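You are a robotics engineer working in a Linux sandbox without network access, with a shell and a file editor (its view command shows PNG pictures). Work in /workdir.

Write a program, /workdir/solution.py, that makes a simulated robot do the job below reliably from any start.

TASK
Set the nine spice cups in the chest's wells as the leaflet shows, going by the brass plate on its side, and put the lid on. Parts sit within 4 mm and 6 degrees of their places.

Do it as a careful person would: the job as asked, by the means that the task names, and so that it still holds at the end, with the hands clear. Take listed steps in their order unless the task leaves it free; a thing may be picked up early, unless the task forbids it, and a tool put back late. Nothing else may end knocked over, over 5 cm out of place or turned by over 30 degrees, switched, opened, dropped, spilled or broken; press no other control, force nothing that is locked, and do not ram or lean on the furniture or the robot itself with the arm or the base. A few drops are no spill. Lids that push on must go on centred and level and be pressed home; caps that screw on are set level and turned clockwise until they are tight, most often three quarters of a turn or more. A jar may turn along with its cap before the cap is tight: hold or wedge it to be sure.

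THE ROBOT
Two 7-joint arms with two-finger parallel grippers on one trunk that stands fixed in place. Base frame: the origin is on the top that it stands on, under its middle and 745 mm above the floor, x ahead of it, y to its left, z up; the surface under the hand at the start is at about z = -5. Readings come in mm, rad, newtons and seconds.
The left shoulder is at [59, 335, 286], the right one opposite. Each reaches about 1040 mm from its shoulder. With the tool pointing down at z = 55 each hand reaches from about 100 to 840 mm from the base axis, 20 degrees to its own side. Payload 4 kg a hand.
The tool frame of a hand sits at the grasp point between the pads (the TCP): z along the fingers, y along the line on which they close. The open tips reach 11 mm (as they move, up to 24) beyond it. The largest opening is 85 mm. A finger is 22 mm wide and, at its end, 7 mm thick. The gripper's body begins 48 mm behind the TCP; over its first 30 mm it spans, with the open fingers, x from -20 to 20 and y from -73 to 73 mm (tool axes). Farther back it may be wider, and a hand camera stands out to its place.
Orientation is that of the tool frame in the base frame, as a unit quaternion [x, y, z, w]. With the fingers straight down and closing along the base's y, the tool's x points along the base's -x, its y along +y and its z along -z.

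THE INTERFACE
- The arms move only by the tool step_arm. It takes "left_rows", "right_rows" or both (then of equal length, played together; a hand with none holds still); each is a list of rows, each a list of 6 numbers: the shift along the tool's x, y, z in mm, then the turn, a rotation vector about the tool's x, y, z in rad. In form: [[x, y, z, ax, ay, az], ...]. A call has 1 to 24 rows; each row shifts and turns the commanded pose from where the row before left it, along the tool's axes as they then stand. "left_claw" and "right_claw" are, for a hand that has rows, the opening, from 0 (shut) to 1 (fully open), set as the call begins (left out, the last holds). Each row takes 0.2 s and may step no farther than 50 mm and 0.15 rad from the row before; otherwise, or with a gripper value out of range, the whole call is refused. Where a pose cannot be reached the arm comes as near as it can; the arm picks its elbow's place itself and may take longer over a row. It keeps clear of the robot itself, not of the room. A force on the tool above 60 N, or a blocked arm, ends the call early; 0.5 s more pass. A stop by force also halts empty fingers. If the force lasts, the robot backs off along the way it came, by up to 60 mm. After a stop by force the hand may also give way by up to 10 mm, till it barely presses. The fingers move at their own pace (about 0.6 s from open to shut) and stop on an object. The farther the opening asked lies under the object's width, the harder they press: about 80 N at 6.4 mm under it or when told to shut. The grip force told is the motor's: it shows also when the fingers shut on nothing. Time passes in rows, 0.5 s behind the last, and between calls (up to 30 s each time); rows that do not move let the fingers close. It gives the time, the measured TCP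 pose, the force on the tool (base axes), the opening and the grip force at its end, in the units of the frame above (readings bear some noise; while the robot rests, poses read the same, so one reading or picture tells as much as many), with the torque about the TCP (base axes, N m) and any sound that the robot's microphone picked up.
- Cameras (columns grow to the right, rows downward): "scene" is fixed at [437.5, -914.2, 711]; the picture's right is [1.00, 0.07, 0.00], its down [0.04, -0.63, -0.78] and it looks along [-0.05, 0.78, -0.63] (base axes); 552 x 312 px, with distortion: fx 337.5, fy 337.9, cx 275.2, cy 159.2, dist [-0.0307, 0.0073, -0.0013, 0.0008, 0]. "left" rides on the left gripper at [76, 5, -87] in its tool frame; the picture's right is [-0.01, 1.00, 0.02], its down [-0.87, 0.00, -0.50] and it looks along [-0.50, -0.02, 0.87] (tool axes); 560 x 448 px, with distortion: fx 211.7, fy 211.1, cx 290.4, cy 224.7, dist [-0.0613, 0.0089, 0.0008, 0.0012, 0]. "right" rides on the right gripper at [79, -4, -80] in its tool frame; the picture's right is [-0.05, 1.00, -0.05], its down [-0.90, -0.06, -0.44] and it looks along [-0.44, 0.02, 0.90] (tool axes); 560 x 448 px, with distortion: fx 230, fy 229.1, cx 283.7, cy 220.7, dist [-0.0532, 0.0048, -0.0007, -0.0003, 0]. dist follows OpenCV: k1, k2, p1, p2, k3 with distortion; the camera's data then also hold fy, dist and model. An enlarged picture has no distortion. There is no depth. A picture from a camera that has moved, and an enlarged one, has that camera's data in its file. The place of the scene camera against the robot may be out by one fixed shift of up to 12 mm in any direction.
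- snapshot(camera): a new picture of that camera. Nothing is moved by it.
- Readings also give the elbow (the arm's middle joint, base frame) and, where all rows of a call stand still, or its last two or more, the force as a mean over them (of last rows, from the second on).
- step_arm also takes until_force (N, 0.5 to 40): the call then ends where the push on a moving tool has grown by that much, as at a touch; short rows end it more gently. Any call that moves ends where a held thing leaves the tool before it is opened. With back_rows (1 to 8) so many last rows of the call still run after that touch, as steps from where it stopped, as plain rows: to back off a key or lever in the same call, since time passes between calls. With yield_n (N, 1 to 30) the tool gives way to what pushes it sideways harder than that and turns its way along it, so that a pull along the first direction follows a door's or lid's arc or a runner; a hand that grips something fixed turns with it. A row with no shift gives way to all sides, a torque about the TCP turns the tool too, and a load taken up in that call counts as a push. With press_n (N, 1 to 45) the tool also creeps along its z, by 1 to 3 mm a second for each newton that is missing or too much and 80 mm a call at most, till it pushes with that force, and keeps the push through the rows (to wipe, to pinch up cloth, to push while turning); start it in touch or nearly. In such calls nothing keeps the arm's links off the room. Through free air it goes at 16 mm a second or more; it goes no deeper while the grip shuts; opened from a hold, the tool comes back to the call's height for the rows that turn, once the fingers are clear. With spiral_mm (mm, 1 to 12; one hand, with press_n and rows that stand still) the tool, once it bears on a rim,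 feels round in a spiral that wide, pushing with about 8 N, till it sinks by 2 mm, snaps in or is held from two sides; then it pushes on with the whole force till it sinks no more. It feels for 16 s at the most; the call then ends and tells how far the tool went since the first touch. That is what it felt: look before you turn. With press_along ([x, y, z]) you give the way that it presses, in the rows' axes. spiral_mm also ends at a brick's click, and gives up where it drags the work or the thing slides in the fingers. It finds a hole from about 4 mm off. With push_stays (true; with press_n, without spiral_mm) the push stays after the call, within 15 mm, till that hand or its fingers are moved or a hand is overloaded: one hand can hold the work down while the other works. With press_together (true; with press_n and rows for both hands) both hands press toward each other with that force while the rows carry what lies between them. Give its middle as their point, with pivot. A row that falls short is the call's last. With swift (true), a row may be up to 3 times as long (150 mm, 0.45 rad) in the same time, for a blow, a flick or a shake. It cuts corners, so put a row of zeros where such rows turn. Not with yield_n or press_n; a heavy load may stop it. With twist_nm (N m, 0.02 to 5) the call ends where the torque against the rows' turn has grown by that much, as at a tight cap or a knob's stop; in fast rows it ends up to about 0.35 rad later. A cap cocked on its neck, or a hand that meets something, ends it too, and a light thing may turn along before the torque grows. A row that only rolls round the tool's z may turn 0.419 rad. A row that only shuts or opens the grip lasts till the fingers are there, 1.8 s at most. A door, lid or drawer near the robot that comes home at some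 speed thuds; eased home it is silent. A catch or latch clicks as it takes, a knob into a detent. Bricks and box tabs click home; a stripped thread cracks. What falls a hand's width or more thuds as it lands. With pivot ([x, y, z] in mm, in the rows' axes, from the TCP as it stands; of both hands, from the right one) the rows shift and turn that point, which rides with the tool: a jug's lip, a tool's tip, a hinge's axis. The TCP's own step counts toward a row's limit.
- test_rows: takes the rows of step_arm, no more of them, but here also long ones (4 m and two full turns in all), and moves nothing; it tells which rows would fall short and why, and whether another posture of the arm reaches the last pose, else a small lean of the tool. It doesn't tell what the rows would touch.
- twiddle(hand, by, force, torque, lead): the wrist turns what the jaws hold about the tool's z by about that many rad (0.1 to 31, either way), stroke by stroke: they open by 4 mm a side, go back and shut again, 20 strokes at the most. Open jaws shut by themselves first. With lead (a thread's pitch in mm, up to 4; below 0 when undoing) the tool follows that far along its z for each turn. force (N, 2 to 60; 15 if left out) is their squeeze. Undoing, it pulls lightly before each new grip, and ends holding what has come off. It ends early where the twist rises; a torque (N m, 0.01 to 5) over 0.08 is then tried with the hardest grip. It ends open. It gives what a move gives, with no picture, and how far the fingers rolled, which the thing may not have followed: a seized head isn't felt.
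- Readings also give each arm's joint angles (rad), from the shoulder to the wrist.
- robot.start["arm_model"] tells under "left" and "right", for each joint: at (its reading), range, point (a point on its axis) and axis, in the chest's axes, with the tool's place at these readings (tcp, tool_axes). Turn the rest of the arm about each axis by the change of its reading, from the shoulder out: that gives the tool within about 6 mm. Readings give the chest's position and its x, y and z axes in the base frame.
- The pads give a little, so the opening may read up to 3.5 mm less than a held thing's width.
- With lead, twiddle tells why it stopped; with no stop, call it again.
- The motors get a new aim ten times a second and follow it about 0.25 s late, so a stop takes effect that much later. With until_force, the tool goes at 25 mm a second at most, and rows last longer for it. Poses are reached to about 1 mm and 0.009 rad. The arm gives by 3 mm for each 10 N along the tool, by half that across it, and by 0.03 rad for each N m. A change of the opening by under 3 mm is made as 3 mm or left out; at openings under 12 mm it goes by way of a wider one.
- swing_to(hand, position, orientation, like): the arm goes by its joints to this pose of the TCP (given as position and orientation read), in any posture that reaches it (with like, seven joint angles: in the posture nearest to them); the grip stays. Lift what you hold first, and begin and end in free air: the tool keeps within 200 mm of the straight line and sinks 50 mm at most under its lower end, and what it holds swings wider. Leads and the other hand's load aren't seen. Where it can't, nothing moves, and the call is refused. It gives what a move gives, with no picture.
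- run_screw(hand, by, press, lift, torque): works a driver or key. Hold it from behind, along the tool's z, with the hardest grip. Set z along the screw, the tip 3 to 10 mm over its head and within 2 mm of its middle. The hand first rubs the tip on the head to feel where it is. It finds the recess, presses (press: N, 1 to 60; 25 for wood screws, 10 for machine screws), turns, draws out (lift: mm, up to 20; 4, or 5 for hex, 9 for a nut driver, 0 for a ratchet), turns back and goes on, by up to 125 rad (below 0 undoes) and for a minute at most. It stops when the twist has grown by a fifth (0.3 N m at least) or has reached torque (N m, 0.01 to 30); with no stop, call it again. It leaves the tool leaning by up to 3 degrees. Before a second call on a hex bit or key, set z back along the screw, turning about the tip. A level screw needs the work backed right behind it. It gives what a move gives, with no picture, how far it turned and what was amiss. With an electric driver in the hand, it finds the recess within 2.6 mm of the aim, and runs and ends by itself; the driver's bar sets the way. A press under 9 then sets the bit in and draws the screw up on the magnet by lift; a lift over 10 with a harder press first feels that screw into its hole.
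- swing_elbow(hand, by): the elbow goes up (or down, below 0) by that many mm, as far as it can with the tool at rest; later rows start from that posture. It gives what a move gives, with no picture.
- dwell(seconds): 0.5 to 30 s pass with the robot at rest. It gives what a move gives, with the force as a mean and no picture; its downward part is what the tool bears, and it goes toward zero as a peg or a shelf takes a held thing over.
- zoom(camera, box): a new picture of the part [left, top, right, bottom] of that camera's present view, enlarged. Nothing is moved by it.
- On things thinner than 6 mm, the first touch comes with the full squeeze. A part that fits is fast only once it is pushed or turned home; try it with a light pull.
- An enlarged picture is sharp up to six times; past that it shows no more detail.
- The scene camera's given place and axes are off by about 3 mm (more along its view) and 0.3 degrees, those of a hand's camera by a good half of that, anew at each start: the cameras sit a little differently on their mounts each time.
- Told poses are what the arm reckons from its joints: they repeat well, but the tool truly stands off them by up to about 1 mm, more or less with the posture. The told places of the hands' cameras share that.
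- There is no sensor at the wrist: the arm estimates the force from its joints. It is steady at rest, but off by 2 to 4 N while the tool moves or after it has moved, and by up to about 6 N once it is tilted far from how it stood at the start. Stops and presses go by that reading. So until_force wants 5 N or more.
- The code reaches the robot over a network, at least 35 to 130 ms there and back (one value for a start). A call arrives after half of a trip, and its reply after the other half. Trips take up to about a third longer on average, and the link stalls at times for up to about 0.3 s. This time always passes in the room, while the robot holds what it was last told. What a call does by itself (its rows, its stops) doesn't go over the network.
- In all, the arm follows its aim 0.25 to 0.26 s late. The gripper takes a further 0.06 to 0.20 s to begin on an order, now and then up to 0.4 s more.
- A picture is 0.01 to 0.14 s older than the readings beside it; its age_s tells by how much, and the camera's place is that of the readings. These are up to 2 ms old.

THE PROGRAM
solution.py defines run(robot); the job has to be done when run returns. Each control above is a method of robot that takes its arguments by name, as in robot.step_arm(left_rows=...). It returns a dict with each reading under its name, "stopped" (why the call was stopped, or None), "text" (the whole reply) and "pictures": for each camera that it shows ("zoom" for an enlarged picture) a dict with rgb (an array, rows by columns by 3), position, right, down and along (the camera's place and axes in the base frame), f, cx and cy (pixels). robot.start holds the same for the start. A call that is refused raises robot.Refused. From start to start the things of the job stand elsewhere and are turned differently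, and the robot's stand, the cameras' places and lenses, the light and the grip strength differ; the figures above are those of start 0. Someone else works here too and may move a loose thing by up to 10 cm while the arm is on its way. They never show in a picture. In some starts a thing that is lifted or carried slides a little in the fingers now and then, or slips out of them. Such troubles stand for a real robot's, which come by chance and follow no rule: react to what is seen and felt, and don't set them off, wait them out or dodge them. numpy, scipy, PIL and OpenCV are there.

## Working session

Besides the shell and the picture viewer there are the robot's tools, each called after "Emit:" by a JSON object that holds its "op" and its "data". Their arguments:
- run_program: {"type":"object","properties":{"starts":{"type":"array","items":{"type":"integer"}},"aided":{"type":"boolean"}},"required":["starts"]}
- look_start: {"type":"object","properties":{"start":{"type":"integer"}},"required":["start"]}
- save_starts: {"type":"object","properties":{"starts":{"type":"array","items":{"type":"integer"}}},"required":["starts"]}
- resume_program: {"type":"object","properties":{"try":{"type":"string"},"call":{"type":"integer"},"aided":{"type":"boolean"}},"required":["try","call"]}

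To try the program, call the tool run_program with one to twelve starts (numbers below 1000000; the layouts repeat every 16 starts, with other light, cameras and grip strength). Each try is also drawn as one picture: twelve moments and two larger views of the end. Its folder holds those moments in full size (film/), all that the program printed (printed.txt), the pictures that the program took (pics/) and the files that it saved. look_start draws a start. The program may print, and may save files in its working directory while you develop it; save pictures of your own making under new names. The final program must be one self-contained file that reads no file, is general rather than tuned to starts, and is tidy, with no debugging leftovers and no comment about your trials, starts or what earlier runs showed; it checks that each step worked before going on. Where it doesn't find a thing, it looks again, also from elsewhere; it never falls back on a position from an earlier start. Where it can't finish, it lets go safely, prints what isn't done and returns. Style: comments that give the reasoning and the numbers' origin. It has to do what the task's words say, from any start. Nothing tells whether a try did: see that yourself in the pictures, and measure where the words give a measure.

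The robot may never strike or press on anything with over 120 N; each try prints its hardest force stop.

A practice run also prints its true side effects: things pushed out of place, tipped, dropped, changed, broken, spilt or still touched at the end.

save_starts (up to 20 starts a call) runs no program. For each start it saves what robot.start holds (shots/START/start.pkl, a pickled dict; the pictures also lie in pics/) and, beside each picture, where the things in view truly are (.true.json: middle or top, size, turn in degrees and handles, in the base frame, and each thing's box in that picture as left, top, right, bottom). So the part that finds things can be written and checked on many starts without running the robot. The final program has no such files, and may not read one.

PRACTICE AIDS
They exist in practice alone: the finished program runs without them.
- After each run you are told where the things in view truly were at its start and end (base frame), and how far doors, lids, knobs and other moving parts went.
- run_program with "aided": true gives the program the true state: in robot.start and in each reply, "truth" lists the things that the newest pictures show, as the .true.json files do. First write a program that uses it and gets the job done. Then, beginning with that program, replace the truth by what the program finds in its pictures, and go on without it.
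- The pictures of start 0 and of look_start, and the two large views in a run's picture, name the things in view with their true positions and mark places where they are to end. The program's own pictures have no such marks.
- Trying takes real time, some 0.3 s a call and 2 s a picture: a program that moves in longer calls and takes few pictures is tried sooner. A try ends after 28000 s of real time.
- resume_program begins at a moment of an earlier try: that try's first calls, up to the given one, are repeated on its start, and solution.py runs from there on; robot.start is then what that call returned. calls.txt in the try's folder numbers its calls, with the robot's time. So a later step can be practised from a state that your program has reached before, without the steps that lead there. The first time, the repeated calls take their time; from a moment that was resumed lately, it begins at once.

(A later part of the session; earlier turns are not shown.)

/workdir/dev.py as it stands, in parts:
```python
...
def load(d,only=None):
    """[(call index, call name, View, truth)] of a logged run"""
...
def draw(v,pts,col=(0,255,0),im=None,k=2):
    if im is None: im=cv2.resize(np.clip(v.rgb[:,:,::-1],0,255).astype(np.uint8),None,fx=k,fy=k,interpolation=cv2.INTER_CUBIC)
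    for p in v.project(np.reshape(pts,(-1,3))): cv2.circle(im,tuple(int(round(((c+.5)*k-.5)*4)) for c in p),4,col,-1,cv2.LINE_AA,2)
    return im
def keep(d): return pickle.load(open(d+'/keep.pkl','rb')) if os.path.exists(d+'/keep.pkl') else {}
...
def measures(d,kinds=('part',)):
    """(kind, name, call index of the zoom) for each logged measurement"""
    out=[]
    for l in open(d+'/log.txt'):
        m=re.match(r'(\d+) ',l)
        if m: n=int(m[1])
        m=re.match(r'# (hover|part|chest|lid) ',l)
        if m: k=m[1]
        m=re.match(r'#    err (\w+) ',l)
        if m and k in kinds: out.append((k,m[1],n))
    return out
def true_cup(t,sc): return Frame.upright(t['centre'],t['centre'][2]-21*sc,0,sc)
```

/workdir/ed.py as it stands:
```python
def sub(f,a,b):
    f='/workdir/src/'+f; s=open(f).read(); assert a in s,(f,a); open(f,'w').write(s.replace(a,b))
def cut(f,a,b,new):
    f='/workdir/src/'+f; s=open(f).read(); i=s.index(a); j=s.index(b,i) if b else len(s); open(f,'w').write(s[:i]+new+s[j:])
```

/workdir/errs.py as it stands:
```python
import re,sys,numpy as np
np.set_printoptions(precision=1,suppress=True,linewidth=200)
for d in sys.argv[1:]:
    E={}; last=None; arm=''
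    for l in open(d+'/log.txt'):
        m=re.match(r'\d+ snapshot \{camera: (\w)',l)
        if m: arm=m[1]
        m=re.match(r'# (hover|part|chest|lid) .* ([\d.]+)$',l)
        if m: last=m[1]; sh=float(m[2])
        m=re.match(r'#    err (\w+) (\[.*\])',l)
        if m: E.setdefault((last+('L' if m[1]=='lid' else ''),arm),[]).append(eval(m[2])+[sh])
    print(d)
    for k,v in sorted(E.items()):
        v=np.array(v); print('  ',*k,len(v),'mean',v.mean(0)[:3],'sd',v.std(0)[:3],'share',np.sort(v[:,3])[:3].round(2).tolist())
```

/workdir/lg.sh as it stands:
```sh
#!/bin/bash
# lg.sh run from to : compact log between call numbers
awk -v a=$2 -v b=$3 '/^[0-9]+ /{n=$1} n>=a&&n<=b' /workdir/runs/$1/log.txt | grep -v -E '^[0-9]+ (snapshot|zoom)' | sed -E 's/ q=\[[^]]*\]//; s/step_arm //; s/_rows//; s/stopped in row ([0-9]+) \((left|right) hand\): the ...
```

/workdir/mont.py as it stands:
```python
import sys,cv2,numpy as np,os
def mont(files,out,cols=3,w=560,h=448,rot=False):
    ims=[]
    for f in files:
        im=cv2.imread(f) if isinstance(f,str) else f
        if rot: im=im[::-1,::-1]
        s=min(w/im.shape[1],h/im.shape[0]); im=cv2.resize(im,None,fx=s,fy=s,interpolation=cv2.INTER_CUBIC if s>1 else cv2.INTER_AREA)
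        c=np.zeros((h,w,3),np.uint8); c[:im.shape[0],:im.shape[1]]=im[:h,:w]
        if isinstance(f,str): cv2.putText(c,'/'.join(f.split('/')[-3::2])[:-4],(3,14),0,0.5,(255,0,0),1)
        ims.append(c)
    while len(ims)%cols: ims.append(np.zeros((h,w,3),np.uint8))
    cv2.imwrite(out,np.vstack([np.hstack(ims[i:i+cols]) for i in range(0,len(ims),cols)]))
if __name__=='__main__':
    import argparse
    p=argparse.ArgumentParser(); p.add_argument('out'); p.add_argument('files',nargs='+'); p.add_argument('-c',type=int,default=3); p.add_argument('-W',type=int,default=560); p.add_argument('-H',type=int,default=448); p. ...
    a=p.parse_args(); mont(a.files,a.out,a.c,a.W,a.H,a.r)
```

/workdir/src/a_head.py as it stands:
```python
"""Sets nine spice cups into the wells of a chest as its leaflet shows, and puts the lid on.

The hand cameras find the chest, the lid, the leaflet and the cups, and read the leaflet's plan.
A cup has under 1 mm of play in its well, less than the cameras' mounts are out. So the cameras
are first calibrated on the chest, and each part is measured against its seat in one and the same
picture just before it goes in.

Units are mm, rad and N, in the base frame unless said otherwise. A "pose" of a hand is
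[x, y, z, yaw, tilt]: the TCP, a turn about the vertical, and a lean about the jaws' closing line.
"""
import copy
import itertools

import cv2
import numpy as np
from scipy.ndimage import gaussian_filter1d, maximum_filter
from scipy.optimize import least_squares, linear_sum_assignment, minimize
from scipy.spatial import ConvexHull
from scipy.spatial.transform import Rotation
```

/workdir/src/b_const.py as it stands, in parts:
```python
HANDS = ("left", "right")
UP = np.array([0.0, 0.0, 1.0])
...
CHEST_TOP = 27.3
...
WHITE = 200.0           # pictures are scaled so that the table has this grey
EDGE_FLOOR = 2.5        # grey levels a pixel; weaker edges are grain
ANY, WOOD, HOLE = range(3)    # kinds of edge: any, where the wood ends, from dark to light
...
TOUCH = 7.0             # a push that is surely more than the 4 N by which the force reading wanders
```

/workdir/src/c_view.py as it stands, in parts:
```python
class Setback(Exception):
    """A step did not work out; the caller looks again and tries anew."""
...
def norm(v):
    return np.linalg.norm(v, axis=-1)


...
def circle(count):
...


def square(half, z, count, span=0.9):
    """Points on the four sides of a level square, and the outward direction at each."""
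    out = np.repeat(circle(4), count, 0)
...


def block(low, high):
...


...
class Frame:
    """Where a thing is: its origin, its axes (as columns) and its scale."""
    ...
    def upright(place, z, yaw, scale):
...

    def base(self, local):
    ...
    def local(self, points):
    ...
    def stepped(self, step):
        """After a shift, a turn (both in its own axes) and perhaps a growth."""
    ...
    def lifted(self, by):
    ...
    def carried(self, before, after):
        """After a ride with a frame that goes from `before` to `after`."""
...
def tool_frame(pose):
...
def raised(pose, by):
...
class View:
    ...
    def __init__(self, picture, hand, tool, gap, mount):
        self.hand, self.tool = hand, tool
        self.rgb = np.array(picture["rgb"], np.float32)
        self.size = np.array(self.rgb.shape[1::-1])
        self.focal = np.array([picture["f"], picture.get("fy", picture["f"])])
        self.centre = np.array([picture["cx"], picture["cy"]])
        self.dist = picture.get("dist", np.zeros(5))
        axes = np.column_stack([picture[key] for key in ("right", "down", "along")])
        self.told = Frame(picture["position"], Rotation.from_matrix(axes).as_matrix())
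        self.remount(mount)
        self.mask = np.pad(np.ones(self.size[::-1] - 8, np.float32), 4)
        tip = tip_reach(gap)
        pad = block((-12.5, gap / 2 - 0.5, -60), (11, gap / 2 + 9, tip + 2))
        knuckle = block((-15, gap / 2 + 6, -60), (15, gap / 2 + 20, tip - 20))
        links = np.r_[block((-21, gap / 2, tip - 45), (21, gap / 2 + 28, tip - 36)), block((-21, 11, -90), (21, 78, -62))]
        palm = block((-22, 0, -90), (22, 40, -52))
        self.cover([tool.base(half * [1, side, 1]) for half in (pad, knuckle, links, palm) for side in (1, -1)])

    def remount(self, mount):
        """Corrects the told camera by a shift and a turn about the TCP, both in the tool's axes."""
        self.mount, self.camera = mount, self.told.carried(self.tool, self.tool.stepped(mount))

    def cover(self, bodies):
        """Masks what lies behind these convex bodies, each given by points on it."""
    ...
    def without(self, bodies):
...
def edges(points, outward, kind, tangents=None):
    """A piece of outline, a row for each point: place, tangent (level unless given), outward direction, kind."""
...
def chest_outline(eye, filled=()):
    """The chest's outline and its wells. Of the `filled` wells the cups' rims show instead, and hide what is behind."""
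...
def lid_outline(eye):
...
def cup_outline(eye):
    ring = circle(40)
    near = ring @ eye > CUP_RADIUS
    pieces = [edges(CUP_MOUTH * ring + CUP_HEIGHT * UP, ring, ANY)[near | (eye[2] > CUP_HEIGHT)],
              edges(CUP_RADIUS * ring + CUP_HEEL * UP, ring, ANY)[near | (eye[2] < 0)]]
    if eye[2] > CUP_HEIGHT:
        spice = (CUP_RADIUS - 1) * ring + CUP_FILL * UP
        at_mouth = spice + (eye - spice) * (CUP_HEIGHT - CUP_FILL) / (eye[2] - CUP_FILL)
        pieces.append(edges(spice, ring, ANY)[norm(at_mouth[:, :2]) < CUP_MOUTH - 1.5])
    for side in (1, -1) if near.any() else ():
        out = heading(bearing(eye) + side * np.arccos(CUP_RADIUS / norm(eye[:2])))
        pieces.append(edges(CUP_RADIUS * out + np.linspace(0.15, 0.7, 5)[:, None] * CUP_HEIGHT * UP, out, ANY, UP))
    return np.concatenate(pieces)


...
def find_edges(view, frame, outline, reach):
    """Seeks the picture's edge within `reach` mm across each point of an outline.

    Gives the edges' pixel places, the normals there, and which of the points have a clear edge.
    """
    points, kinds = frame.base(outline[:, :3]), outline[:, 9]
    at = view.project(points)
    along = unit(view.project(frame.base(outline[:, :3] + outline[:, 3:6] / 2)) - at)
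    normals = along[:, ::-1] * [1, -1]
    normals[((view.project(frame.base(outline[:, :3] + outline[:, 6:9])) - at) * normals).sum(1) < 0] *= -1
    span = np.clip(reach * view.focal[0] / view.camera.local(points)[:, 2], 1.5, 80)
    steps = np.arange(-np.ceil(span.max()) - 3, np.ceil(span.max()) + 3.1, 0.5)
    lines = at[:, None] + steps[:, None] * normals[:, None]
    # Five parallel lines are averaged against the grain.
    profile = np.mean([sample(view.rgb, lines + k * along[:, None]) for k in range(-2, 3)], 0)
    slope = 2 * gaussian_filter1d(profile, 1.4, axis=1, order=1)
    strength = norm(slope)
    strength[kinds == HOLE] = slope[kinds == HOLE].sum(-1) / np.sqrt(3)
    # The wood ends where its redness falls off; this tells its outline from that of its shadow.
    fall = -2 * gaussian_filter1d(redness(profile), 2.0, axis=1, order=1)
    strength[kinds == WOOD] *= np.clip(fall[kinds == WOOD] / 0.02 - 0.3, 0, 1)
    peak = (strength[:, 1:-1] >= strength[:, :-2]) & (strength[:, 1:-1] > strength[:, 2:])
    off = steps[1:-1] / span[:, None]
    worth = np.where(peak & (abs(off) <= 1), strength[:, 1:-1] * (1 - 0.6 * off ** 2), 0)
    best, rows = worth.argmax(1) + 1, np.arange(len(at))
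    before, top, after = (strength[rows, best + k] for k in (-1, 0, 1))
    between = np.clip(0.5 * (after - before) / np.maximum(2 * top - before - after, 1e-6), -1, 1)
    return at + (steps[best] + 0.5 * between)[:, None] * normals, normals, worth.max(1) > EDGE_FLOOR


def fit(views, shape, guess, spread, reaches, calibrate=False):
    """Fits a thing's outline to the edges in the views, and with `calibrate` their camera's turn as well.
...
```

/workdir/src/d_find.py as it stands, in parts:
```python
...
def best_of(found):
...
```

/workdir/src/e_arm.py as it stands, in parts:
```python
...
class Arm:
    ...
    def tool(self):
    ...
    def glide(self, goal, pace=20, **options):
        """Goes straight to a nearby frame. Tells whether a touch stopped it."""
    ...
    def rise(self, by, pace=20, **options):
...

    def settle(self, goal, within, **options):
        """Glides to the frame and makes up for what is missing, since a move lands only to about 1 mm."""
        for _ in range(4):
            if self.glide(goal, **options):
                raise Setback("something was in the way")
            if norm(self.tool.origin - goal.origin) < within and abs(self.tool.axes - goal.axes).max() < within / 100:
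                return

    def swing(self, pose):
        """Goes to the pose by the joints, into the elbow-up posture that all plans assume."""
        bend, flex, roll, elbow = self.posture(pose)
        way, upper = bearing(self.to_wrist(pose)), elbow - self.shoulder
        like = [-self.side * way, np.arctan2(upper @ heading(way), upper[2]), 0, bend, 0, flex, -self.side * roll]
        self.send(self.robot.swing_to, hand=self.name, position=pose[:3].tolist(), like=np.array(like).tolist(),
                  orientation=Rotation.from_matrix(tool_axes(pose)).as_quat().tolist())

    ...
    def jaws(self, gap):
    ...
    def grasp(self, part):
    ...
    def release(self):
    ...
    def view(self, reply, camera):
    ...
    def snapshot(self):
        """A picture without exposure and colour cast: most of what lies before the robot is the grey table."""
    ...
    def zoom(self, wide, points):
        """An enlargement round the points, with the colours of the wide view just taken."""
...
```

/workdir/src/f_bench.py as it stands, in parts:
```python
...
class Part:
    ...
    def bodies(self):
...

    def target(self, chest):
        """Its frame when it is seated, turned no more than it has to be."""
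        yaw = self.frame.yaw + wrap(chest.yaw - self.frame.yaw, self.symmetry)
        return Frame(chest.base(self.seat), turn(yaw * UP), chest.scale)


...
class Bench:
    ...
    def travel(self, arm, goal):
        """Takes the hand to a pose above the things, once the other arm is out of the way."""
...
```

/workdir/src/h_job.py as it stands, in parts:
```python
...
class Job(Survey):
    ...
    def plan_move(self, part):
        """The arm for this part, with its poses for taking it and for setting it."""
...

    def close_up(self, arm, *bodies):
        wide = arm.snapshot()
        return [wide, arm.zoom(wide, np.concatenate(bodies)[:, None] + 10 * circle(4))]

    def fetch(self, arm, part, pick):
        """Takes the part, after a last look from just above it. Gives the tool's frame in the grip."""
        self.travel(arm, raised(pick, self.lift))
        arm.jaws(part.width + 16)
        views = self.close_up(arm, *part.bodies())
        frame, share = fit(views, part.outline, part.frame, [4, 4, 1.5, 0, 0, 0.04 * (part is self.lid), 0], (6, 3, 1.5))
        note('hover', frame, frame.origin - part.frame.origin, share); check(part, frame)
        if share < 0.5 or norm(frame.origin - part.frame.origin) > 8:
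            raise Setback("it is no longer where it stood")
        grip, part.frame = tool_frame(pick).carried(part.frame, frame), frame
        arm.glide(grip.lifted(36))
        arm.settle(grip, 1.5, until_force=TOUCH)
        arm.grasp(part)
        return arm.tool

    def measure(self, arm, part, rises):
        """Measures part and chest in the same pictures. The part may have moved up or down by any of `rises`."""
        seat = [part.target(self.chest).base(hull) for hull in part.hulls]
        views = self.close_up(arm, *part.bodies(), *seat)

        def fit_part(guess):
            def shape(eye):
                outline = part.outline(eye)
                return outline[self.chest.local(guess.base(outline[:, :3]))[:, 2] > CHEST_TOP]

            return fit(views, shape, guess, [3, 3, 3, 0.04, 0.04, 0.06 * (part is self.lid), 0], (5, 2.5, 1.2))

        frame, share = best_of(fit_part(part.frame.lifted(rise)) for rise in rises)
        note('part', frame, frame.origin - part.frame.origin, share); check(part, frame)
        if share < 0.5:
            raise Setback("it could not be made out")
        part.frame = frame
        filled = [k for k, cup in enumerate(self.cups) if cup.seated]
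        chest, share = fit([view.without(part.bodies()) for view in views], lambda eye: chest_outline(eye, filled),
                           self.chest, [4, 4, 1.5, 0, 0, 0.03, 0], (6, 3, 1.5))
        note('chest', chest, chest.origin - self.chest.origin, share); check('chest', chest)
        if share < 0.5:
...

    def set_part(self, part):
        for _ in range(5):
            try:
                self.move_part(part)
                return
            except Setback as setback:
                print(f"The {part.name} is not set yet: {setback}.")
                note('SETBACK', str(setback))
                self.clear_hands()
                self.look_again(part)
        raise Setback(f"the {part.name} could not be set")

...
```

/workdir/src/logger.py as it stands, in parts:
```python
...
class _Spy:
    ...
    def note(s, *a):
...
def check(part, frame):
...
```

View /workdir/tmp/m.png

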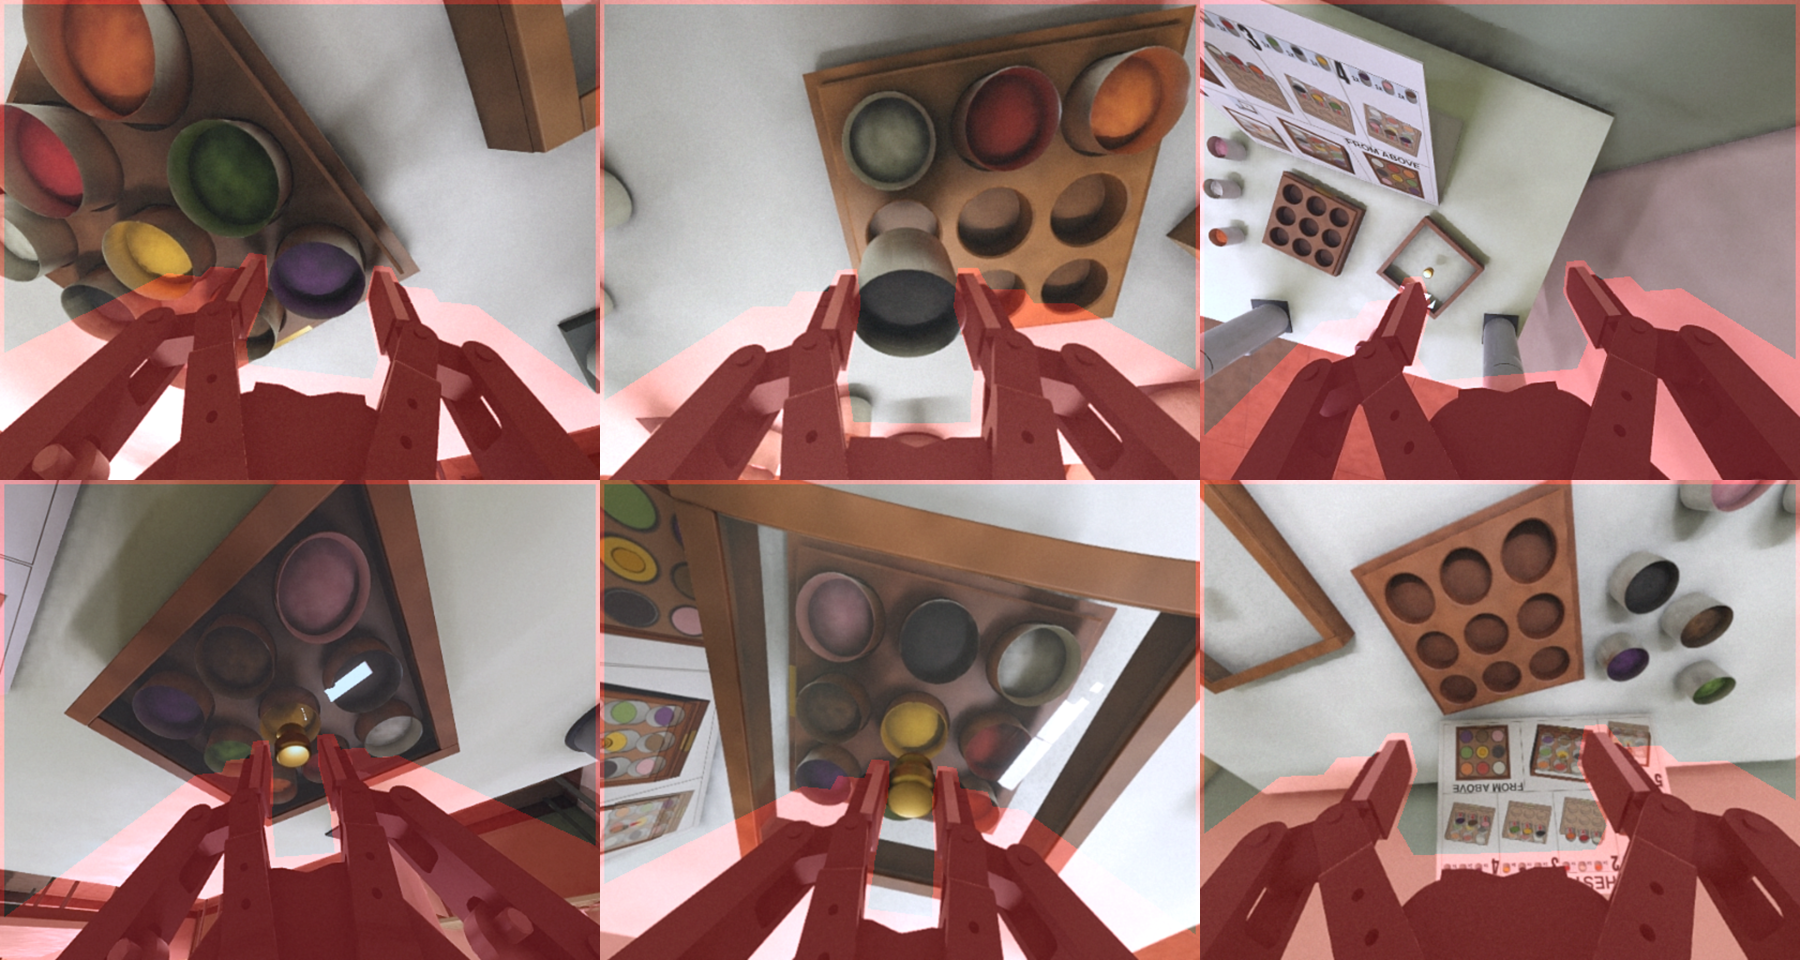

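```bash
cd /workdir && cat > tmp/t.py <<'EOF'
from ed import *
cut('c_view.py','''        pad = block((-12.5, gap / 2 - 0.5''','''    def remount''','''        pad = block((-12.5, gap / 2 - 0.5, -60), (11, gap / 2 + 11, tip + 2))
        links = np.r_[block((-21, gap / 2, tip - 45), (21, gap / 2 + 28, tip - 36)), block((-21, 11, -90), (21, 78, -62))]
        palm = block((-22, 0, -90), (22, 40, -52))
        self.cover([tool.base(half * [1, side, 1]) for half in (pad, links, palm) for side in (1, -1)])

    @functools.cached_property
    def grain(self):
        """The strength of the edges that noise makes; most of a picture is plain."""
        return np.median(norm(gaussian_filter1d(cv2.blur(self.rgb, (5, 1)), 0.8, axis=0, order=1)))

''')
sub('a_head.py','import copy\n','import copy\nimport functools\n')
sub('c_view.py','worth.max(1) > EDGE_FLOOR','worth.max(1) > EDGE_FLOOR * view.grain')
sub('c_view.py','pieces.append(edges(spice, ring, ANY)','pieces.append(edges(spice, ring, HOLE)')
sub('b_const.py','EDGE_FLOOR = 2.5        # grey levels a pixel; weaker edges are grain','EDGE_FLOOR = 3.0        # an edge counts from this many times the grain')
EOF
python3 - < tmp/t.py
cat > tmp/t2.py <<'EOF'
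import dev
from dev import *
data=[]
for d in sorted(glob.glob('runs/010*')):
    sc=keep(d)['scale']; M=[m for m in measures(d,('part','hover')) if m[1]!='lid']
    if '12' in d: M=M[:4]+M[-30:]
    for lo in range(0,len(M),12):
      MM=M[lo:lo+12]; L={x[0]:x for x in load(d,(MM[0][2],MM[-1][2]))}
      for kind,k,i in MM:
        views=[L[i-1][2],L[i][2]]; T=L[i][3]; g=true_cup(T[k],sc); top=T['chest']['foot_top_z'][1] if kind=='part' else -50
        if norm(g.origin[:2]-views[0].tool.origin[:2])>30: continue
        row=[]
        for fl in (2.5,3.5):
            dev.EDGE_FLOOR=fl
            for vs in (views[1:],):
              res=[]
              for r in (0,-8,8):
                gg=g.lifted(r); sh=lambda eye:(lambda o:o[gg.base(o[:,:3])[:,2]>top])(cup_outline(eye))
                f,s=fit(vs,sh,gg,[3,3,3,.04,.04,0,0],(4,2,1.2)); res.append((s,f.base(21*UP)-T[k]['centre'],np.degrees(f.lean)-T[k]['tilt']))
              wrong=max([s for s,e,l in res if norm(e)>4],default=0)
              row+=[res[0][0],wrong,*res[0][1],res[0][2]]
        data.append((d[-2:],kind if g.origin[2]>top or kind=='hover' else 'seated',k,i,row))
pickle.dump(data,open('tmp/d.pkl','wb'))
for kind in ('hover','part','seated'):
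    R=np.array([x[4] for x in data if x[1]==kind]); print(kind,len(R))
    for j in range(0,R.shape[1],6): print('  true min',np.sort(R[:,j])[:4],'wrong max',np.sort(R[:,j+1])[-4:],'margin',np.sort(R[:,j]-R[:,j+1])[:3],'sd',R[:,j+2:j+5].std(0),'max',abs(R[:,j+2:j+6]).max(0))
EOF
time python3 - < tmp/t2.py
```

```text
hover 34
  true min [0.75 0.8  0.8  0.81] wrong max [0.48 0.53 0.55 0.56] margin [0.39 0.4  0.42] sd [0.64 0.43 0.73] max [1.33 0.91 1.89 0.74]
  true min [0.75 0.75 0.76 0.8 ] wrong max [0.   0.3  0.45 0.53] margin [0.42 0.5  0.7 ] sd [0.64 0.43 0.72] max [1.33 0.91 1.89 0.76]
part 62
  true min [0.79 0.82 0.83 0.88] wrong max [0.68 0.69 0.71 0.71] margin [0.18 0.22 0.26] sd [0.51 0.43 0.65] max [1.23 0.95 2.03 1.04]
  true min [0.74 0.76 0.77 0.8 ] wrong max [0.66 0.66 0.68 0.74] margin [0.14 0.18 0.21] sd [0.51 0.43 0.65] max [1.23 0.95 2.03 1.04]
seated 39
  true min [0.7  0.84 0.85 0.86] wrong max [0.89 0.9  0.96 0.96] margin [-0.2  -0.06 -0.05] sd [0.49 0.46 0.39] max [1.14 0.96 1.33 1.27]
  true min [0.67 0.79 0.81 0.81] wrong max [0.83 0.9  0.93 0.93] margin [-0.23 -0.09 -0.08] sd [0.49 0.46 0.39] max [1.14 0.96 1.33 1.27]
real	0m45.135s
user	0m44.149s
sys	0m0.993s
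```

```bash
cd /workdir && cat > tmp/t2.py <<'EOF'
import dev
from dev import *
data=pickle.load(open('tmp/d.pkl','rb')); ims=[]
for s,kind,k,i,row in data:
    if kind=='seated' and (row[1]>.8 or row[0]<.8):
        d='runs/010_start'+s; sc=keep(d)['scale']; _,_,v,T=load(d,(i,i))[-1]; g=true_cup(T[k],sc); top=T['chest']['foot_top_z'][1]
        for r in (0,-8,8):
            gg=g.lifted(r); sh=lambda eye:(lambda o:o[gg.base(o[:,:3])[:,2]>top])(cup_outline(eye))
            f,sr=fit([v],sh,gg,[3,3,3,.04,.04,0,0],(4,2,1.2)); e=f.base(21*UP)-T[k]['centre']
            if norm(e)>4 and sr>.75 or r==0 and sr<.8:
                print(s,k,i,r,round(sr,2),e,np.degrees(f.lean).round(1)); v.rgb=255*(v.rgb/255)**.7; ims.append(draw(v,f.base(sh(f.local(v.camera.origin))[:,:3])))
mont.mont(ims[:6],'tmp/m.png',3,600,480)
EOF
python3 - < tmp/t2.py
```

```text
11 purple 304 8 0.83 [ 5.54  2.16 15.08] 5.7
11 purple 312 -8 0.93 [-1.13 -0.91 -4.63] 2.3
11 purple 320 -8 0.96 [-1.27 -0.17 -4.51] 2.1
12 white 66 -8 0.82 [-1.49 -2.02 -5.21] 1.1
12 black 432 0 0.69 [0.35 0.63 0.36] 0.1
12 black 432 -8 0.9 [ 1.76  0.76 -4.23] 1.1
13 brown 293 -8 0.83 [-0.27  0.3  -4.72] 2.6
13 purple 320 -8 0.83 [-0.62  0.55 -4.68] 2.5
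```

View /workdir/tmp/m.png

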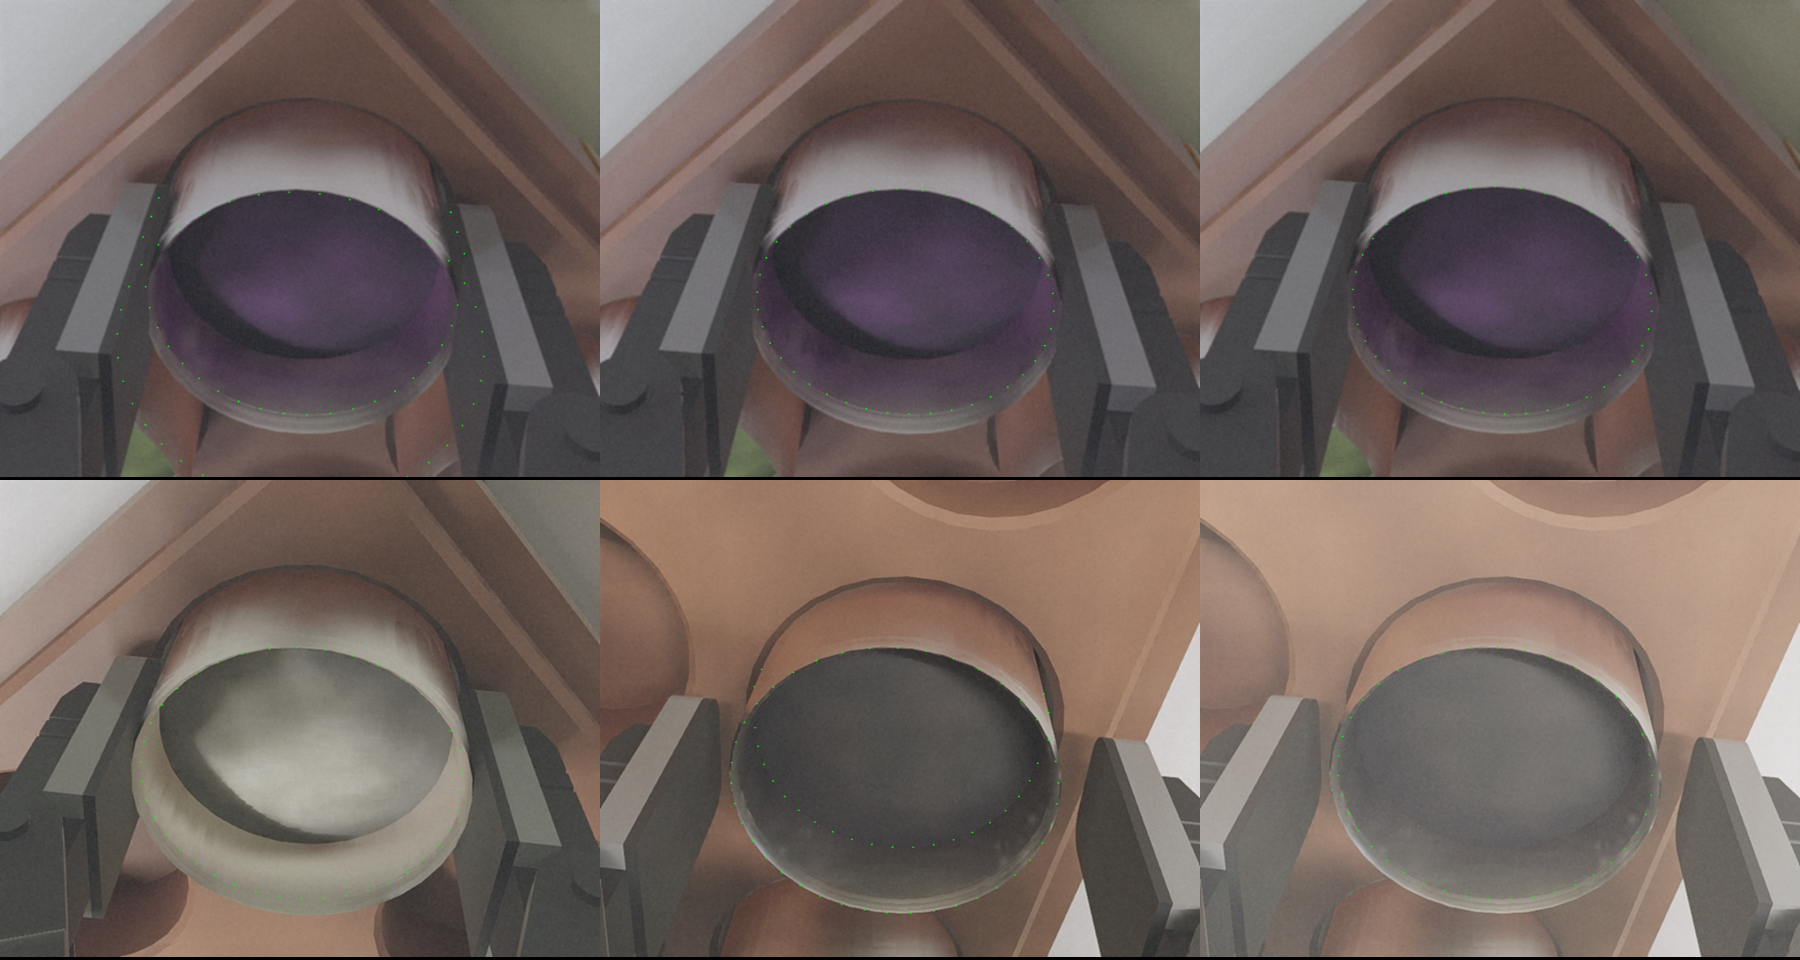

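```bash
cd /workdir && ./lg.sh 010_start13 328 378 | grep -v "err\|^# chest"
```

```text
328 {left: 1,left_claw: 0.52} t=384.6 p=[264.3,-311.8,130.9] F=[-0.2,-1.3,-0.5] g=44.5/0.0
# hover [[263.3,-310.8,-7.5] yaw 1.6 lean 0.0] [0.76,0.90,-1.11] 0.98
331 {left: 2} t=385.8 p=[264.0,-311.1,96.2] F=[-0.9,-0.3,-0.2] g=44.5/0.2
332 {left: 2,uf: 7.0} t=387.8 p=[263.1,-310.6,60.0] F=[1.0,-0.7,1.5] g=44.5/0.0
333 {left: 1,left_claw: 0.23} t=388.7 p=[263.1,-310.3,60.0] F=[0.1,-0.9,1.8] g=27.5/63.0
334 {left: 4} t=390.8 p=[263.2,-310.9,130.6] F=[-1.3,-2.3,-6.5] g=27.5/63.3
      > lid [263.0,-312.0,97.0] yaw -89.0 tilt 0
335 {left: 14} t=391.9 p=[296.0,-249.2,131.5] F=[-0.1,-1.2,-0.4] g=20.0/0.1 !! stopped in row 4 (left hand): the held thing left the tool; the commanded pose is now the measured one
      > lid [278.0,-287.0,27.0] yaw -89.0 tilt 0
# SETBACK it slipped out of the fingers
336 {left: 5} t=394.4 p=[297.7,-188.4,297.9] F=[-2.6,-1.5,1.4] g=20.0/0.0
337 swing_elbow {hand: left,by: 80} t=395.6 p=[297.7,-188.3,298.2] F=[0.1,-1.9,1.4] g=20.0/0.1 !! left hand out of reach,approached as far as the arm can: row 1
# lid [[278.3,-286.3,-8.0] yaw 0.9 lean 0.0] 0.90
# plan [2.70,5.47] left [278.32,-286.25,59.69,1.58,0.0] [420.63,-19.63,84.75,1.62,0.0]
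340 {left: 5} t=398.2 p=[277.1,-285.7,129.9] F=[-0.1,-0.9,0.7] g=20.0/0.1
341 {left: 1,left_claw: 0.52} t=399.2 p=[277.1,-285.7,130.0] F=[-0.2,-0.9,0.7] g=43.9/0.1
# hover [[278.0,-286.1,-7.5] yaw 0.7 lean 0.0] [-0.33,0.2,0.47] 0.95
344 {left: 2} t=400.3 p=[277.3,-286.1,96.0] F=[0.0,-0.8,0.5] g=43.9/0.0
345 {left: 2,uf: 7.0} t=402.3 p=[278.8,-285.7,60.5] F=[-0.1,-2.1,2.6] g=43.9/0.1
346 {left: 1,left_claw: 0.23} t=403.4 p=[278.6,-285.7,60.8] F=[-0.5,-1.4,2.3] g=27.5/63.3
347 {left: 4} t=404.9 p=[278.6,-286.1,131.1] F=[-2.0,-2.0,-0.5] g=20.0/0.1 !! stopped in row 4 (left hand): the held thing left the tool; the commanded pose is now the measured one
      > lid [282.0,-289.0,27.0] yaw -92.0 tilt 0
# SETBACK it slipped out of the fingers
348 {left: 17} t=409.6 p=[349.9,329.6,300.0] F=[-2.0,-1.2,-0.3] g=20.0/0.0
349 {right: 10} t=412.2 p=[306.5,-331.6,296.8] F=[-0.1,0.7,-2.5] g=62.5/0.0
# lid [[280.9,-289.3,-6.7] yaw 87.9 lean 0.0] 0.99
# plan [2.80,5.71] left [280.94,-289.34,60.94,1.66,0.0] [420.63,-19.63,84.75,1.75,0.0]
352 {right: 10} t=415.1 p=[311.5,-475.0,299.0] F=[0.1,2.3,-2.9] g=62.5/0.0
353 {left: 17} t=419.1 p=[279.8,-289.7,130.4] F=[-2.6,-0.8,-0.9] g=20.0/0.0
354 {left: 1,left_claw: 0.52} t=420.0 p=[279.7,-289.7,130.7] F=[-1.6,-2.2,0.3] g=43.9/0.1
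# hover [[282.0,-288.0,-7.6] yaw 88.2 lean 0.0] [1.01,1.33,-0.82] 0.96
357 {left: 2} t=421.3 p=[282.4,-287.9,97.0] F=[-1.9,-2.4,0.2] g=43.9/0.0
358 {left: 2,uf: 7.0} t=423.5 p=[281.8,-287.8,59.8] F=[-2.0,0.1,0.5] g=43.9/0.0
359 {left: 1,left_claw: 0.23} t=424.6 p=[281.8,-287.8,60.0] F=[-2.6,0.7,0.8] g=27.5/63.5
360 {left: 4} t=425.9 p=[281.9,-287.9,130.1] F=[-0.6,-1.7,-3.7] g=27.2/63.3
      > lid [282.0,-289.0,97.0] yaw -92.0 tilt 0
361 {left: 13} t=429.2 p=[420.4,-19.5,129.6] F=[-0.9,-1.4,-7.3] g=27.5/63.8
      > lid [420.0,-21.0,91.0] yaw -87.0 tilt 1
# part [[418.9,-20.1,57.2] yaw -266.9 lean 0.4] [-1.33,-0.19,-4.78] 0.93
# height 39.18 shift [1.73,2.09,-39.18]
364 {left: 1} t=430.4 p=[422.0,-18.5,129.6] F=[-0.6,-1.8,-5.8] g=27.5/64.1
      > lid [422.0,-20.0,91.0] yaw -88.0 tilt 0
365 {left: 2,uf: 7.0} t=432.0 p=[422.3,-17.1,102.3] F=[0.4,-1.3,-5.3] g=27.5/64.5
      > lid [423.0,-18.0,64.0] yaw -88.0 tilt 1
# part [[421.7,-18.3,30.1] yaw -267.9 lean 0.2] [0.22,-0.21,0.13] 0.95
# height 11.65 shift [-0.24,-0.22,-11.65]
368 {left: 1} t=433.2 p=[422.3,-17.2,100.5] F=[0.4,-0.2,-7.0] g=27.5/64.2
      > lid [422.0,-19.0,62.0] yaw -89.0 tilt 1
369 {left: 1} t=433.9 p=[422.3,-17.3,100.6] F=[0.7,-1.1,-7.1] g=27.5/64.6
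      > lid [423.0,-18.0,62.0] yaw -88.0 tilt 0
370 {left: 1} t=434.7 p=[421.9,-17.5,101.0] F=[0.2,-1.8,-7.5] g=27.5/63.5
      > lid [422.0,-19.0,62.0] yaw -89.0 tilt 1
371 {left: 1} t=435.6 p=[421.9,-17.7,99.7] F=[-0.1,-1.3,-6.9] g=27.5/64.2
      > lid [422.0,-19.0,61.0] yaw -88.0 tilt 0
372 {left: 4,uf: 7.0} t=436.9 p=[421.5,-17.2,88.9] F=[-1.5,-1.8,-7.4] g=27.5/64.5
      > lid [422.0,-18.0,50.0] yaw -88.0 tilt 0
# depth [-0.55,0.12,-1.75]
373 {left: 1} t=437.6 p=[421.5,-17.2,88.8] F=[-1.7,-1.7,-7.4] g=27.5/63.9
374 {left: 1,left_claw: 0.42} t=438.6 p=[421.5,-17.1,89.8] F=[-1.6,-0.9,-0.8] g=36.4/0.0
375 {left: 1,uf: 7.0} t=439.3 p=[421.9,-17.4,86.0] F=[-2.6,-1.6,0.4] g=36.4/0.1
376 {left: 1} t=440.1 p=[422.6,-16.5,96.2] F=[-1.0,-1.8,-0.9] g=36.4/0.1
# part [[421.2,-17.9,15.6] yaw -268.0 lean 0.4] [0.28,0.31,-0.93] 0.99
# seated? [0.16,0.20,-2.52]
```

```bash
cd /workdir && cat > tmp/t2.py <<'EOF'
from dev import *
for d in sorted(glob.glob('runs/010*')):
    log=pickle.load(open(d+'/log.pkl','rb'))
    F=lambda r,h: Frame(r[h+'_position'],Rotation.from_quat(r[h+'_orientation']).as_matrix())
    aim={h:F(log[0][2],h) for h in HANDS}; last=dict(aim); E=[];G=[]; show=0
    for i,(n,kw,r) in enumerate(log):
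        if n=='swing_to': aim[kw['hand']]=Frame(kw['position'],Rotation.from_quat(kw['orientation']).as_matrix())
        if n=='step_arm':
            h='left' if 'left_rows' in kw else 'right'; g=last[h]
            for row in kw[h+'_rows']: aim[h]=aim[h].stepped(np.array(row)); g=g.stepped(np.array(row))
            m=F(r,h); diff=lambda a: np.r_[m.origin-a.origin,1000*Rotation.from_matrix(m.axes@a.axes.T).as_rotvec()]
            if r['stopped']: aim[h]=Frame([*aim[h].origin[:2],m.origin[2]],aim[h].axes) if 'asked' in r['stopped'] else m
            else:
                E.append(diff(aim[h])); G.append(diff(g))
                if '13' in d and 353<i<380: print(i,len(kw[h+'_rows']),E[-1].round(1),G[-1].round(1))
        if 'clock' in r: last={h:F(r,h) for h in HANDS}
    print(d,np.sqrt(np.mean(np.square(E),0)),np.sqrt(np.mean(np.square(G),0)))
EOF
python3 - < tmp/t2.py
```

```text
runs/010_start10 [0.8  0.94 0.79 2.91 3.2  3.24] [0.51 0.54 0.67 2.82 3.17 3.03]
runs/010_start11 [0.81 1.13 0.67 3.11 3.23 3.64] [0.5  0.48 0.48 2.48 2.91 3.07]
runs/010_start12 [1.27 1.61 0.89 4.01 2.85 4.12] [0.46 0.5  0.69 2.95 3.08 3.01]
354 1 [-0.5 -0.4 -1.3  4.2  1.6 -0.3] [-0.1  0.   0.3 -1.5  1.3  2.8]
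357 2 [-0.1 -0.1 -0.4 -0.1  2.8  2.8] [ 0.4  0.1  0.9 -4.3  1.2  3.1]
358 2 [-0.4  0.1 -0.7  2.8  0.1 -1.2] [-0.2  0.2 -0.3  3.  -2.7 -4. ]
359 1 [-0.4  0.1 -0.5  2.8  0.1 -1.2] [0.  0.  0.2 0.  0.  0. ]
360 4 [-0.3 -0.2  0.   2.8  0.1 -1.2] [ 0.1 -0.1  0.6  0.   0.   0. ]
361 13 [-0.2 -0.3 -0.3  2.6  2.9 -2.5] [-0.2  0.1 -1.1 -0.3  2.8 -1.3]
364 1 [-0.3 -1.4 -0.3  6.4 -0.  -0.2] [-0.1 -1.1 -0.   3.8 -2.9  2.3]
365 2 [-0.2 -0.9 -1.1  4.5 -3.4  2.1] [ 0.2  0.3 -0.8 -1.8 -3.4  2.3]
368 1 [ 0.1 -0.7 -0.9 -1.   3.7 -2. ] [ 0.2  0.1  0.2 -5.5  7.1 -4.1]
369 1 [ 0.3 -0.7 -0.7  4.   4.5  2.3] [0.2 0.  0.3 5.  0.8 4.3]
370 1 [ 0.2 -0.9 -0.  -0.8  3.1 -1.8] [-0.2 -0.2  0.7 -4.8 -1.4 -4.1]
371 1 [ 0.  -1.3 -0.7  4.2  4.   1.2] [-0.2 -0.4 -0.6  5.   0.8  3. ]
372 4 [-0.6 -1.1 -0.4  2.4 -0.   4.2] [-0.6  0.1  0.2 -1.8 -4.   3. ]
373 1 [-0.6 -1.1 -1.3  2.4 -0.   4.2] [ 0.   0.  -0.9  0.   0.   0. ]
374 1 [-0.6 -1.  -0.3  2.4 -0.   4.2] [0.  0.1 1.  0.  0.  0. ]
375 1 [-0.2 -1.3 -0.3  2.4 -0.   4.2] [ 0.4 -0.3  0.   0.   0.   0. ]
376 1 [ 0.5 -0.4 -0.1 -0.4 -0.2  4.2] [ 0.7  0.9  0.2 -2.8 -0.2 -0. ]
379 3 [-0.2 -0.7 -0.8 -0.4 -0.2  4.2] [-0.7 -0.3 -0.7  0.   0.   0. ]
runs/010_start13 [1.27 0.63 0.82 2.96 2.55 3.96] [0.63 0.45 0.66 3.06 2.73 2.8 ]
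```

```bash
cd /workdir && cat > tmp/t.py <<'EOF'
from ed import *
cut('h_job.py','    def close_up(self','    def set_part(self','''    def close_up(self, arm, *bodies):
        wide = arm.snapshot()
        return wide, arm.zoom(wide, np.concatenate(bodies)[:, None] + 10 * circle(4))

    def fetch(self, arm, part, pick):
        """Takes the part, after a last look from just above it."""
        self.travel(arm, raised(pick, self.lift))
        arm.jaws(part.width + 16)
        _, view = self.close_up(arm, *part.bodies())
        frame, share = fit([view], part.outline, part.frame, part.spread(4, 0), (6, 3, 1.5))
        note('hover', frame, frame.origin - part.frame.origin, share); check(part, frame)
        if share < 0.6 or norm(frame.origin - part.frame.origin) > 8:
            raise Setback("it is no longer where it stood")
        # The two arms disagree on heights by a few mm; what counts now is where this one sees the table.
        if abs(frame.origin[2] - self.table) < 4:
            self.chest = self.chest.lifted(frame.origin[2] - self.chest.origin[2])
        grip, part.frame = tool_frame(pick).carried(part.frame, frame), frame
        arm.glide(grip.lifted(36))
        arm.settle(grip, until_force=TOUCH)
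        arm.grasp(part)

    def measure(self, arm, part):
        """Measures the held part and the chest in the same pictures. Gives the tool's frame that seats the part."""
        views = self.close_up(arm, *part.bodies(), *map(part.target(self.chest).base, part.hulls))
        frame, share = best_of(fit(views[1:], part.outline, part.frame.lifted(slide), part.spread(3, 0.04), (5, 2.5, 1.2))
                               for slide in (0, -7, -14, 7))
        note('part', frame, frame.origin - part.frame.origin, share); check(part, frame)
        if share < 0.55:
            raise Setback("it could not be made out between the fingers")
        part.frame = frame
        chest, share = self.fit_chest([view.without(part.bodies()) for view in views], self.chest)
        if share < 0.45:
            raise Setback("the chest is no longer where it stood")
        self.chest = chest
        return arm.tool.carried(frame, part.target(chest))

    def fit_chest(self, views, guess):
        filled = [k for k, cup in enumerate(self.cups) if cup.seated]
        chest, share = fit(views, lambda eye: chest_outline(eye, filled), guess, [4, 4, 0, 0, 0, 0.03, 0], (6, 3, 1.5))
        note('chest', chest, chest.origin - self.chest.origin, share); check('chest', chest)
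        return chest, share

    def insert(self, arm, part):
        """Lowers the held part into its seat, measuring from above the cups and again from just over the chest."""
        depth = (CHEST_TOP - part.seat[2]) * self.scale
        home = self.measure(arm, part)
        arm.glide(home.lifted(arm.tool.origin[2] - home.origin[2]))
        arm.settle(home.lifted(depth + 8), until_force=TOUCH)
        for _ in range(4):
            home = self.measure(arm, part)
            arm.settle(home.lifted(depth + 4))
            arm.glide(home.lifted(-2), 3, until_force=TOUCH)
            note('depth', arm.tool.origin - home.origin)
            # Past the middle of the way in it can no longer be caught on an edge.
            if arm.tool.origin[2] < home.origin[2] + 0.4 * depth:
                return
            arm.rise(home.origin[2] + depth + 8 - arm.tool.origin[2])
        raise Setback("it would not go in")

    def let_go(self, arm, part, height):
        """Opens the jaws and makes sure, before the hand leaves, that the part stays behind in its seat."""
        arm.release()
        for _ in range(3):
            # A cup that has slid down the pads can catch on one by its rim; sinking to the height of the grip frees it.
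            slide = arm.tool.origin[2] - part.target(self.chest).origin[2] - height
            if slide > 2:
                arm.rise(-slide, until_force=TOUCH)
            arm.rise(10)
            wide, view = self.close_up(arm, *part.bodies())
            chest, _ = self.fit_chest([wide.without(part.bodies())], self.chest)
            target = part.target(chest)
            frame, share = fit([view], part.seated_outline, target, part.spread(2, 0.02 * (part is self.lid)), (4, 2, 1.2))
            miss = max(norm(frame.base(hull) - target.base(hull)).max() for hull in part.hulls)
            note('seated', frame, frame.origin - target.origin, miss, share); check(part, frame)
            if share > 0.5 and miss < 4:
                self.chest, part.frame, part.seated = chest, target, True
                arm.rise(self.lift - 15)
                return
        raise Setback("it does not sit right")

    def move_part(self, part):
        arm, pick, place = self.plan_move(part)
        self.fetch(arm, part, pick)
        grip, height = arm.tool, arm.tool.origin[2] - part.frame.origin[2]
        try:
            arm.rise(self.lift)
            self.travel(arm, raised(place, self.lift - part.seat[2] * self.scale))
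            self.insert(arm, part)
        except Setback:
            if arm.held:    # it goes back to where it stood
                arm.rise(self.table + self.lift - part.frame.origin[2])
                self.travel(arm, raised(pick, self.lift))
                arm.glide(grip, 4, until_force=TOUCH)
                arm.release()
            raise
        self.let_go(arm, part, height)

''')
cut('e_arm.py','    def settle(self','    def swing(self','''    def settle(self, goal, **options):
        """Glides to the frame, and once or twice more if it lands over 1 mm off."""
        for _ in range(3):
            if self.glide(goal, **options):
                raise Setback("something was in the way")
            if norm(self.tool.origin - goal.origin) < 1.2 and abs(self.tool.axes - goal.axes).max() < 0.007:
                return

''')
sub('f_bench.py','''    def target(self, chest):''','''    def spread(self, shift, lean):
        """What a fit may change; the turn of a round thing cannot be seen."""
        return [shift, shift, shift, lean, lean, 0.05 * (self.symmetry > 1), 0]

    def seated_outline(self, eye):
        outline = self.outline(eye)
        return outline[outline[:, 2] + self.seat[2] > CHEST_TOP]

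    def target(self, chest):''')
sub('h_job.py','''    def set_part(self, part):
        for _ in range(5):''','''    def set_part(self, part):
        for _ in range(6):''')
EOF
python3 - < tmp/t.py
sed -i 's/(hover|part|chest|lid)/(hover|part|chest|lid|seated|found)/' errs.py dev.py
cat > tmp/t2.py <<'EOF'
import dev
from dev import *
ims=[]
for d in ('runs/010_start11','runs/010_start13'):
    sc=keep(d)['scale']
    for kind,k,i in measures(d,('lid','hover','part')):
        if k!='lid': continue
        _,_,v,T=load(d,(i,i))[-1]; t=T['lid']; g=Frame.upright(t['centre'],t['foot_top_z'][0],np.radians(t['yaw']),sc)
        out=[]
        for sh in (lid_outline,lambda e:lid_outline(e)[:96],lambda e:lid_outline(e)[96:]):
            f,s=fit([v],sh,g,[3,3,3,.03,.03,.05,0],(5,2.5,1.2)); out+=[(f.origin-g.origin).round(1),round(np.degrees(f.lean),1),round(s,2)]
        print(d[-2:],kind,i,t['foot_top_z'],round(t['size'][0]/sc,1),*out)
        if i in (330,) or (d[-1]=='1' and kind=='lid'):
            ims.append(draw(v,g.base(lid_outline(g.local(v.camera.origin))[:,:3])))
mont.mont(ims,'tmp/m.png',2,900,720)
EOF
python3 - < tmp/t2.py
```

```text
11 lid 365 [-3.0, 51.0] 216.6 [0.7 1.1 0.4] 0.3 1.0 [0.8 0.9 0.1] 0.2 1.0 [0.5 1.3 0.5] 0.5 1.0
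11 hover 369 [-3.0, 51.0] 216.6 [ 0.7  0.9 -0.4] 0.5 0.95 [ 1.   0.6 -0.6] 0.3 1.0 [-0.   0.9 -0.8] 0.3 0.98
11 part 376 [57.0, 113.0] 216.6 [ 1.5 -0.2  1.2] 0.3 0.99 [ 1.5 -0.2  1.1] 0.2 1.0 [ 1.3 -0.1  1.3] 0.2 0.98
11 part 380 [29.0, 85.0] 216.6 [ 1.3 -0.1  1.1] 0.3 0.98 [ 1.4 -0.2  1. ] 0.2 1.0 [ 1.1 -0.   1.2] 0.3 0.97
11 part 391 [16.0, 70.0] 216.6 [0.7 0.4 0.5] 0.3 1.0 [0.9 0.3 0.4] 0.3 0.98 [0.6 0.5 0.6] 0.3 1.0
13 lid 325 [-5.0, 58.0] 216.1 [-0.5  0.3 -1.4] 0.3 1.0 [-0.3  0.  -1.5] 0.1 1.0 [-0.7  0.5 -1.2] 0.2 1.0
13 hover 330 [-5.0, 58.0] 216.1 [-0.   1.2 -2.5] 0.6 0.99 [ 0.3  1.  -2.7] 0.1 1.0 [-0.1  1.4 -2.2] 0.3 1.0
13 lid 339 [-5.0, 58.0] 216.1 [ 0.2  0.6 -3.3] 0.4 0.93 [ 0.7  0.6 -2.9] 0.5 1.0 [-0.2  0.7 -3.4] 0.4 1.0
13 hover 343 [-5.0, 58.0] 216.1 [-0.5  0.9 -2.5] 0.9 0.96 [-0.1  0.6 -2.7] 0.3 0.99 [-0.4  1.  -2.2] 0.4 1.0
13 lid 351 [-5.0, 58.0] 216.1 [-1.  -0.4 -1.7] 0.4 0.99 [-0.7 -0.7 -1.6] 0.2 1.0 [-2.8  1.4 -7.1] 0.2 0.98
13 hover 356 [-5.0, 58.0] 216.1 [-0.4  1.  -2.5] 0.8 0.97 [ 0.1  0.6 -2.9] 0.1 0.99 [-0.4  1.1 -2.3] 0.5 1.0
13 part 363 [58.0, 124.0] 216.1 [-1.   0.8 -0.9] 0.4 0.91 [-0.3  0.7 -1.2] 0.8 0.92 [-0.5  0.7 -0.8] 1.1 0.97
13 part 367 [31.0, 97.0] 216.1 [-1.3  0.7 -1. ] 0.3 0.94 [-0.4  0.6 -1.4] 0.6 0.92 [-0.8  1.7 -1.1] 0.7 1.0
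13 part 378 [18.0, 81.0] 216.1 [-0.6  0.  -2.5] 0.2 0.99 [-0.  -0.  -2.8] 0.2 0.98 [-0.4 -0.  -2.4] 0.3 1.0
```

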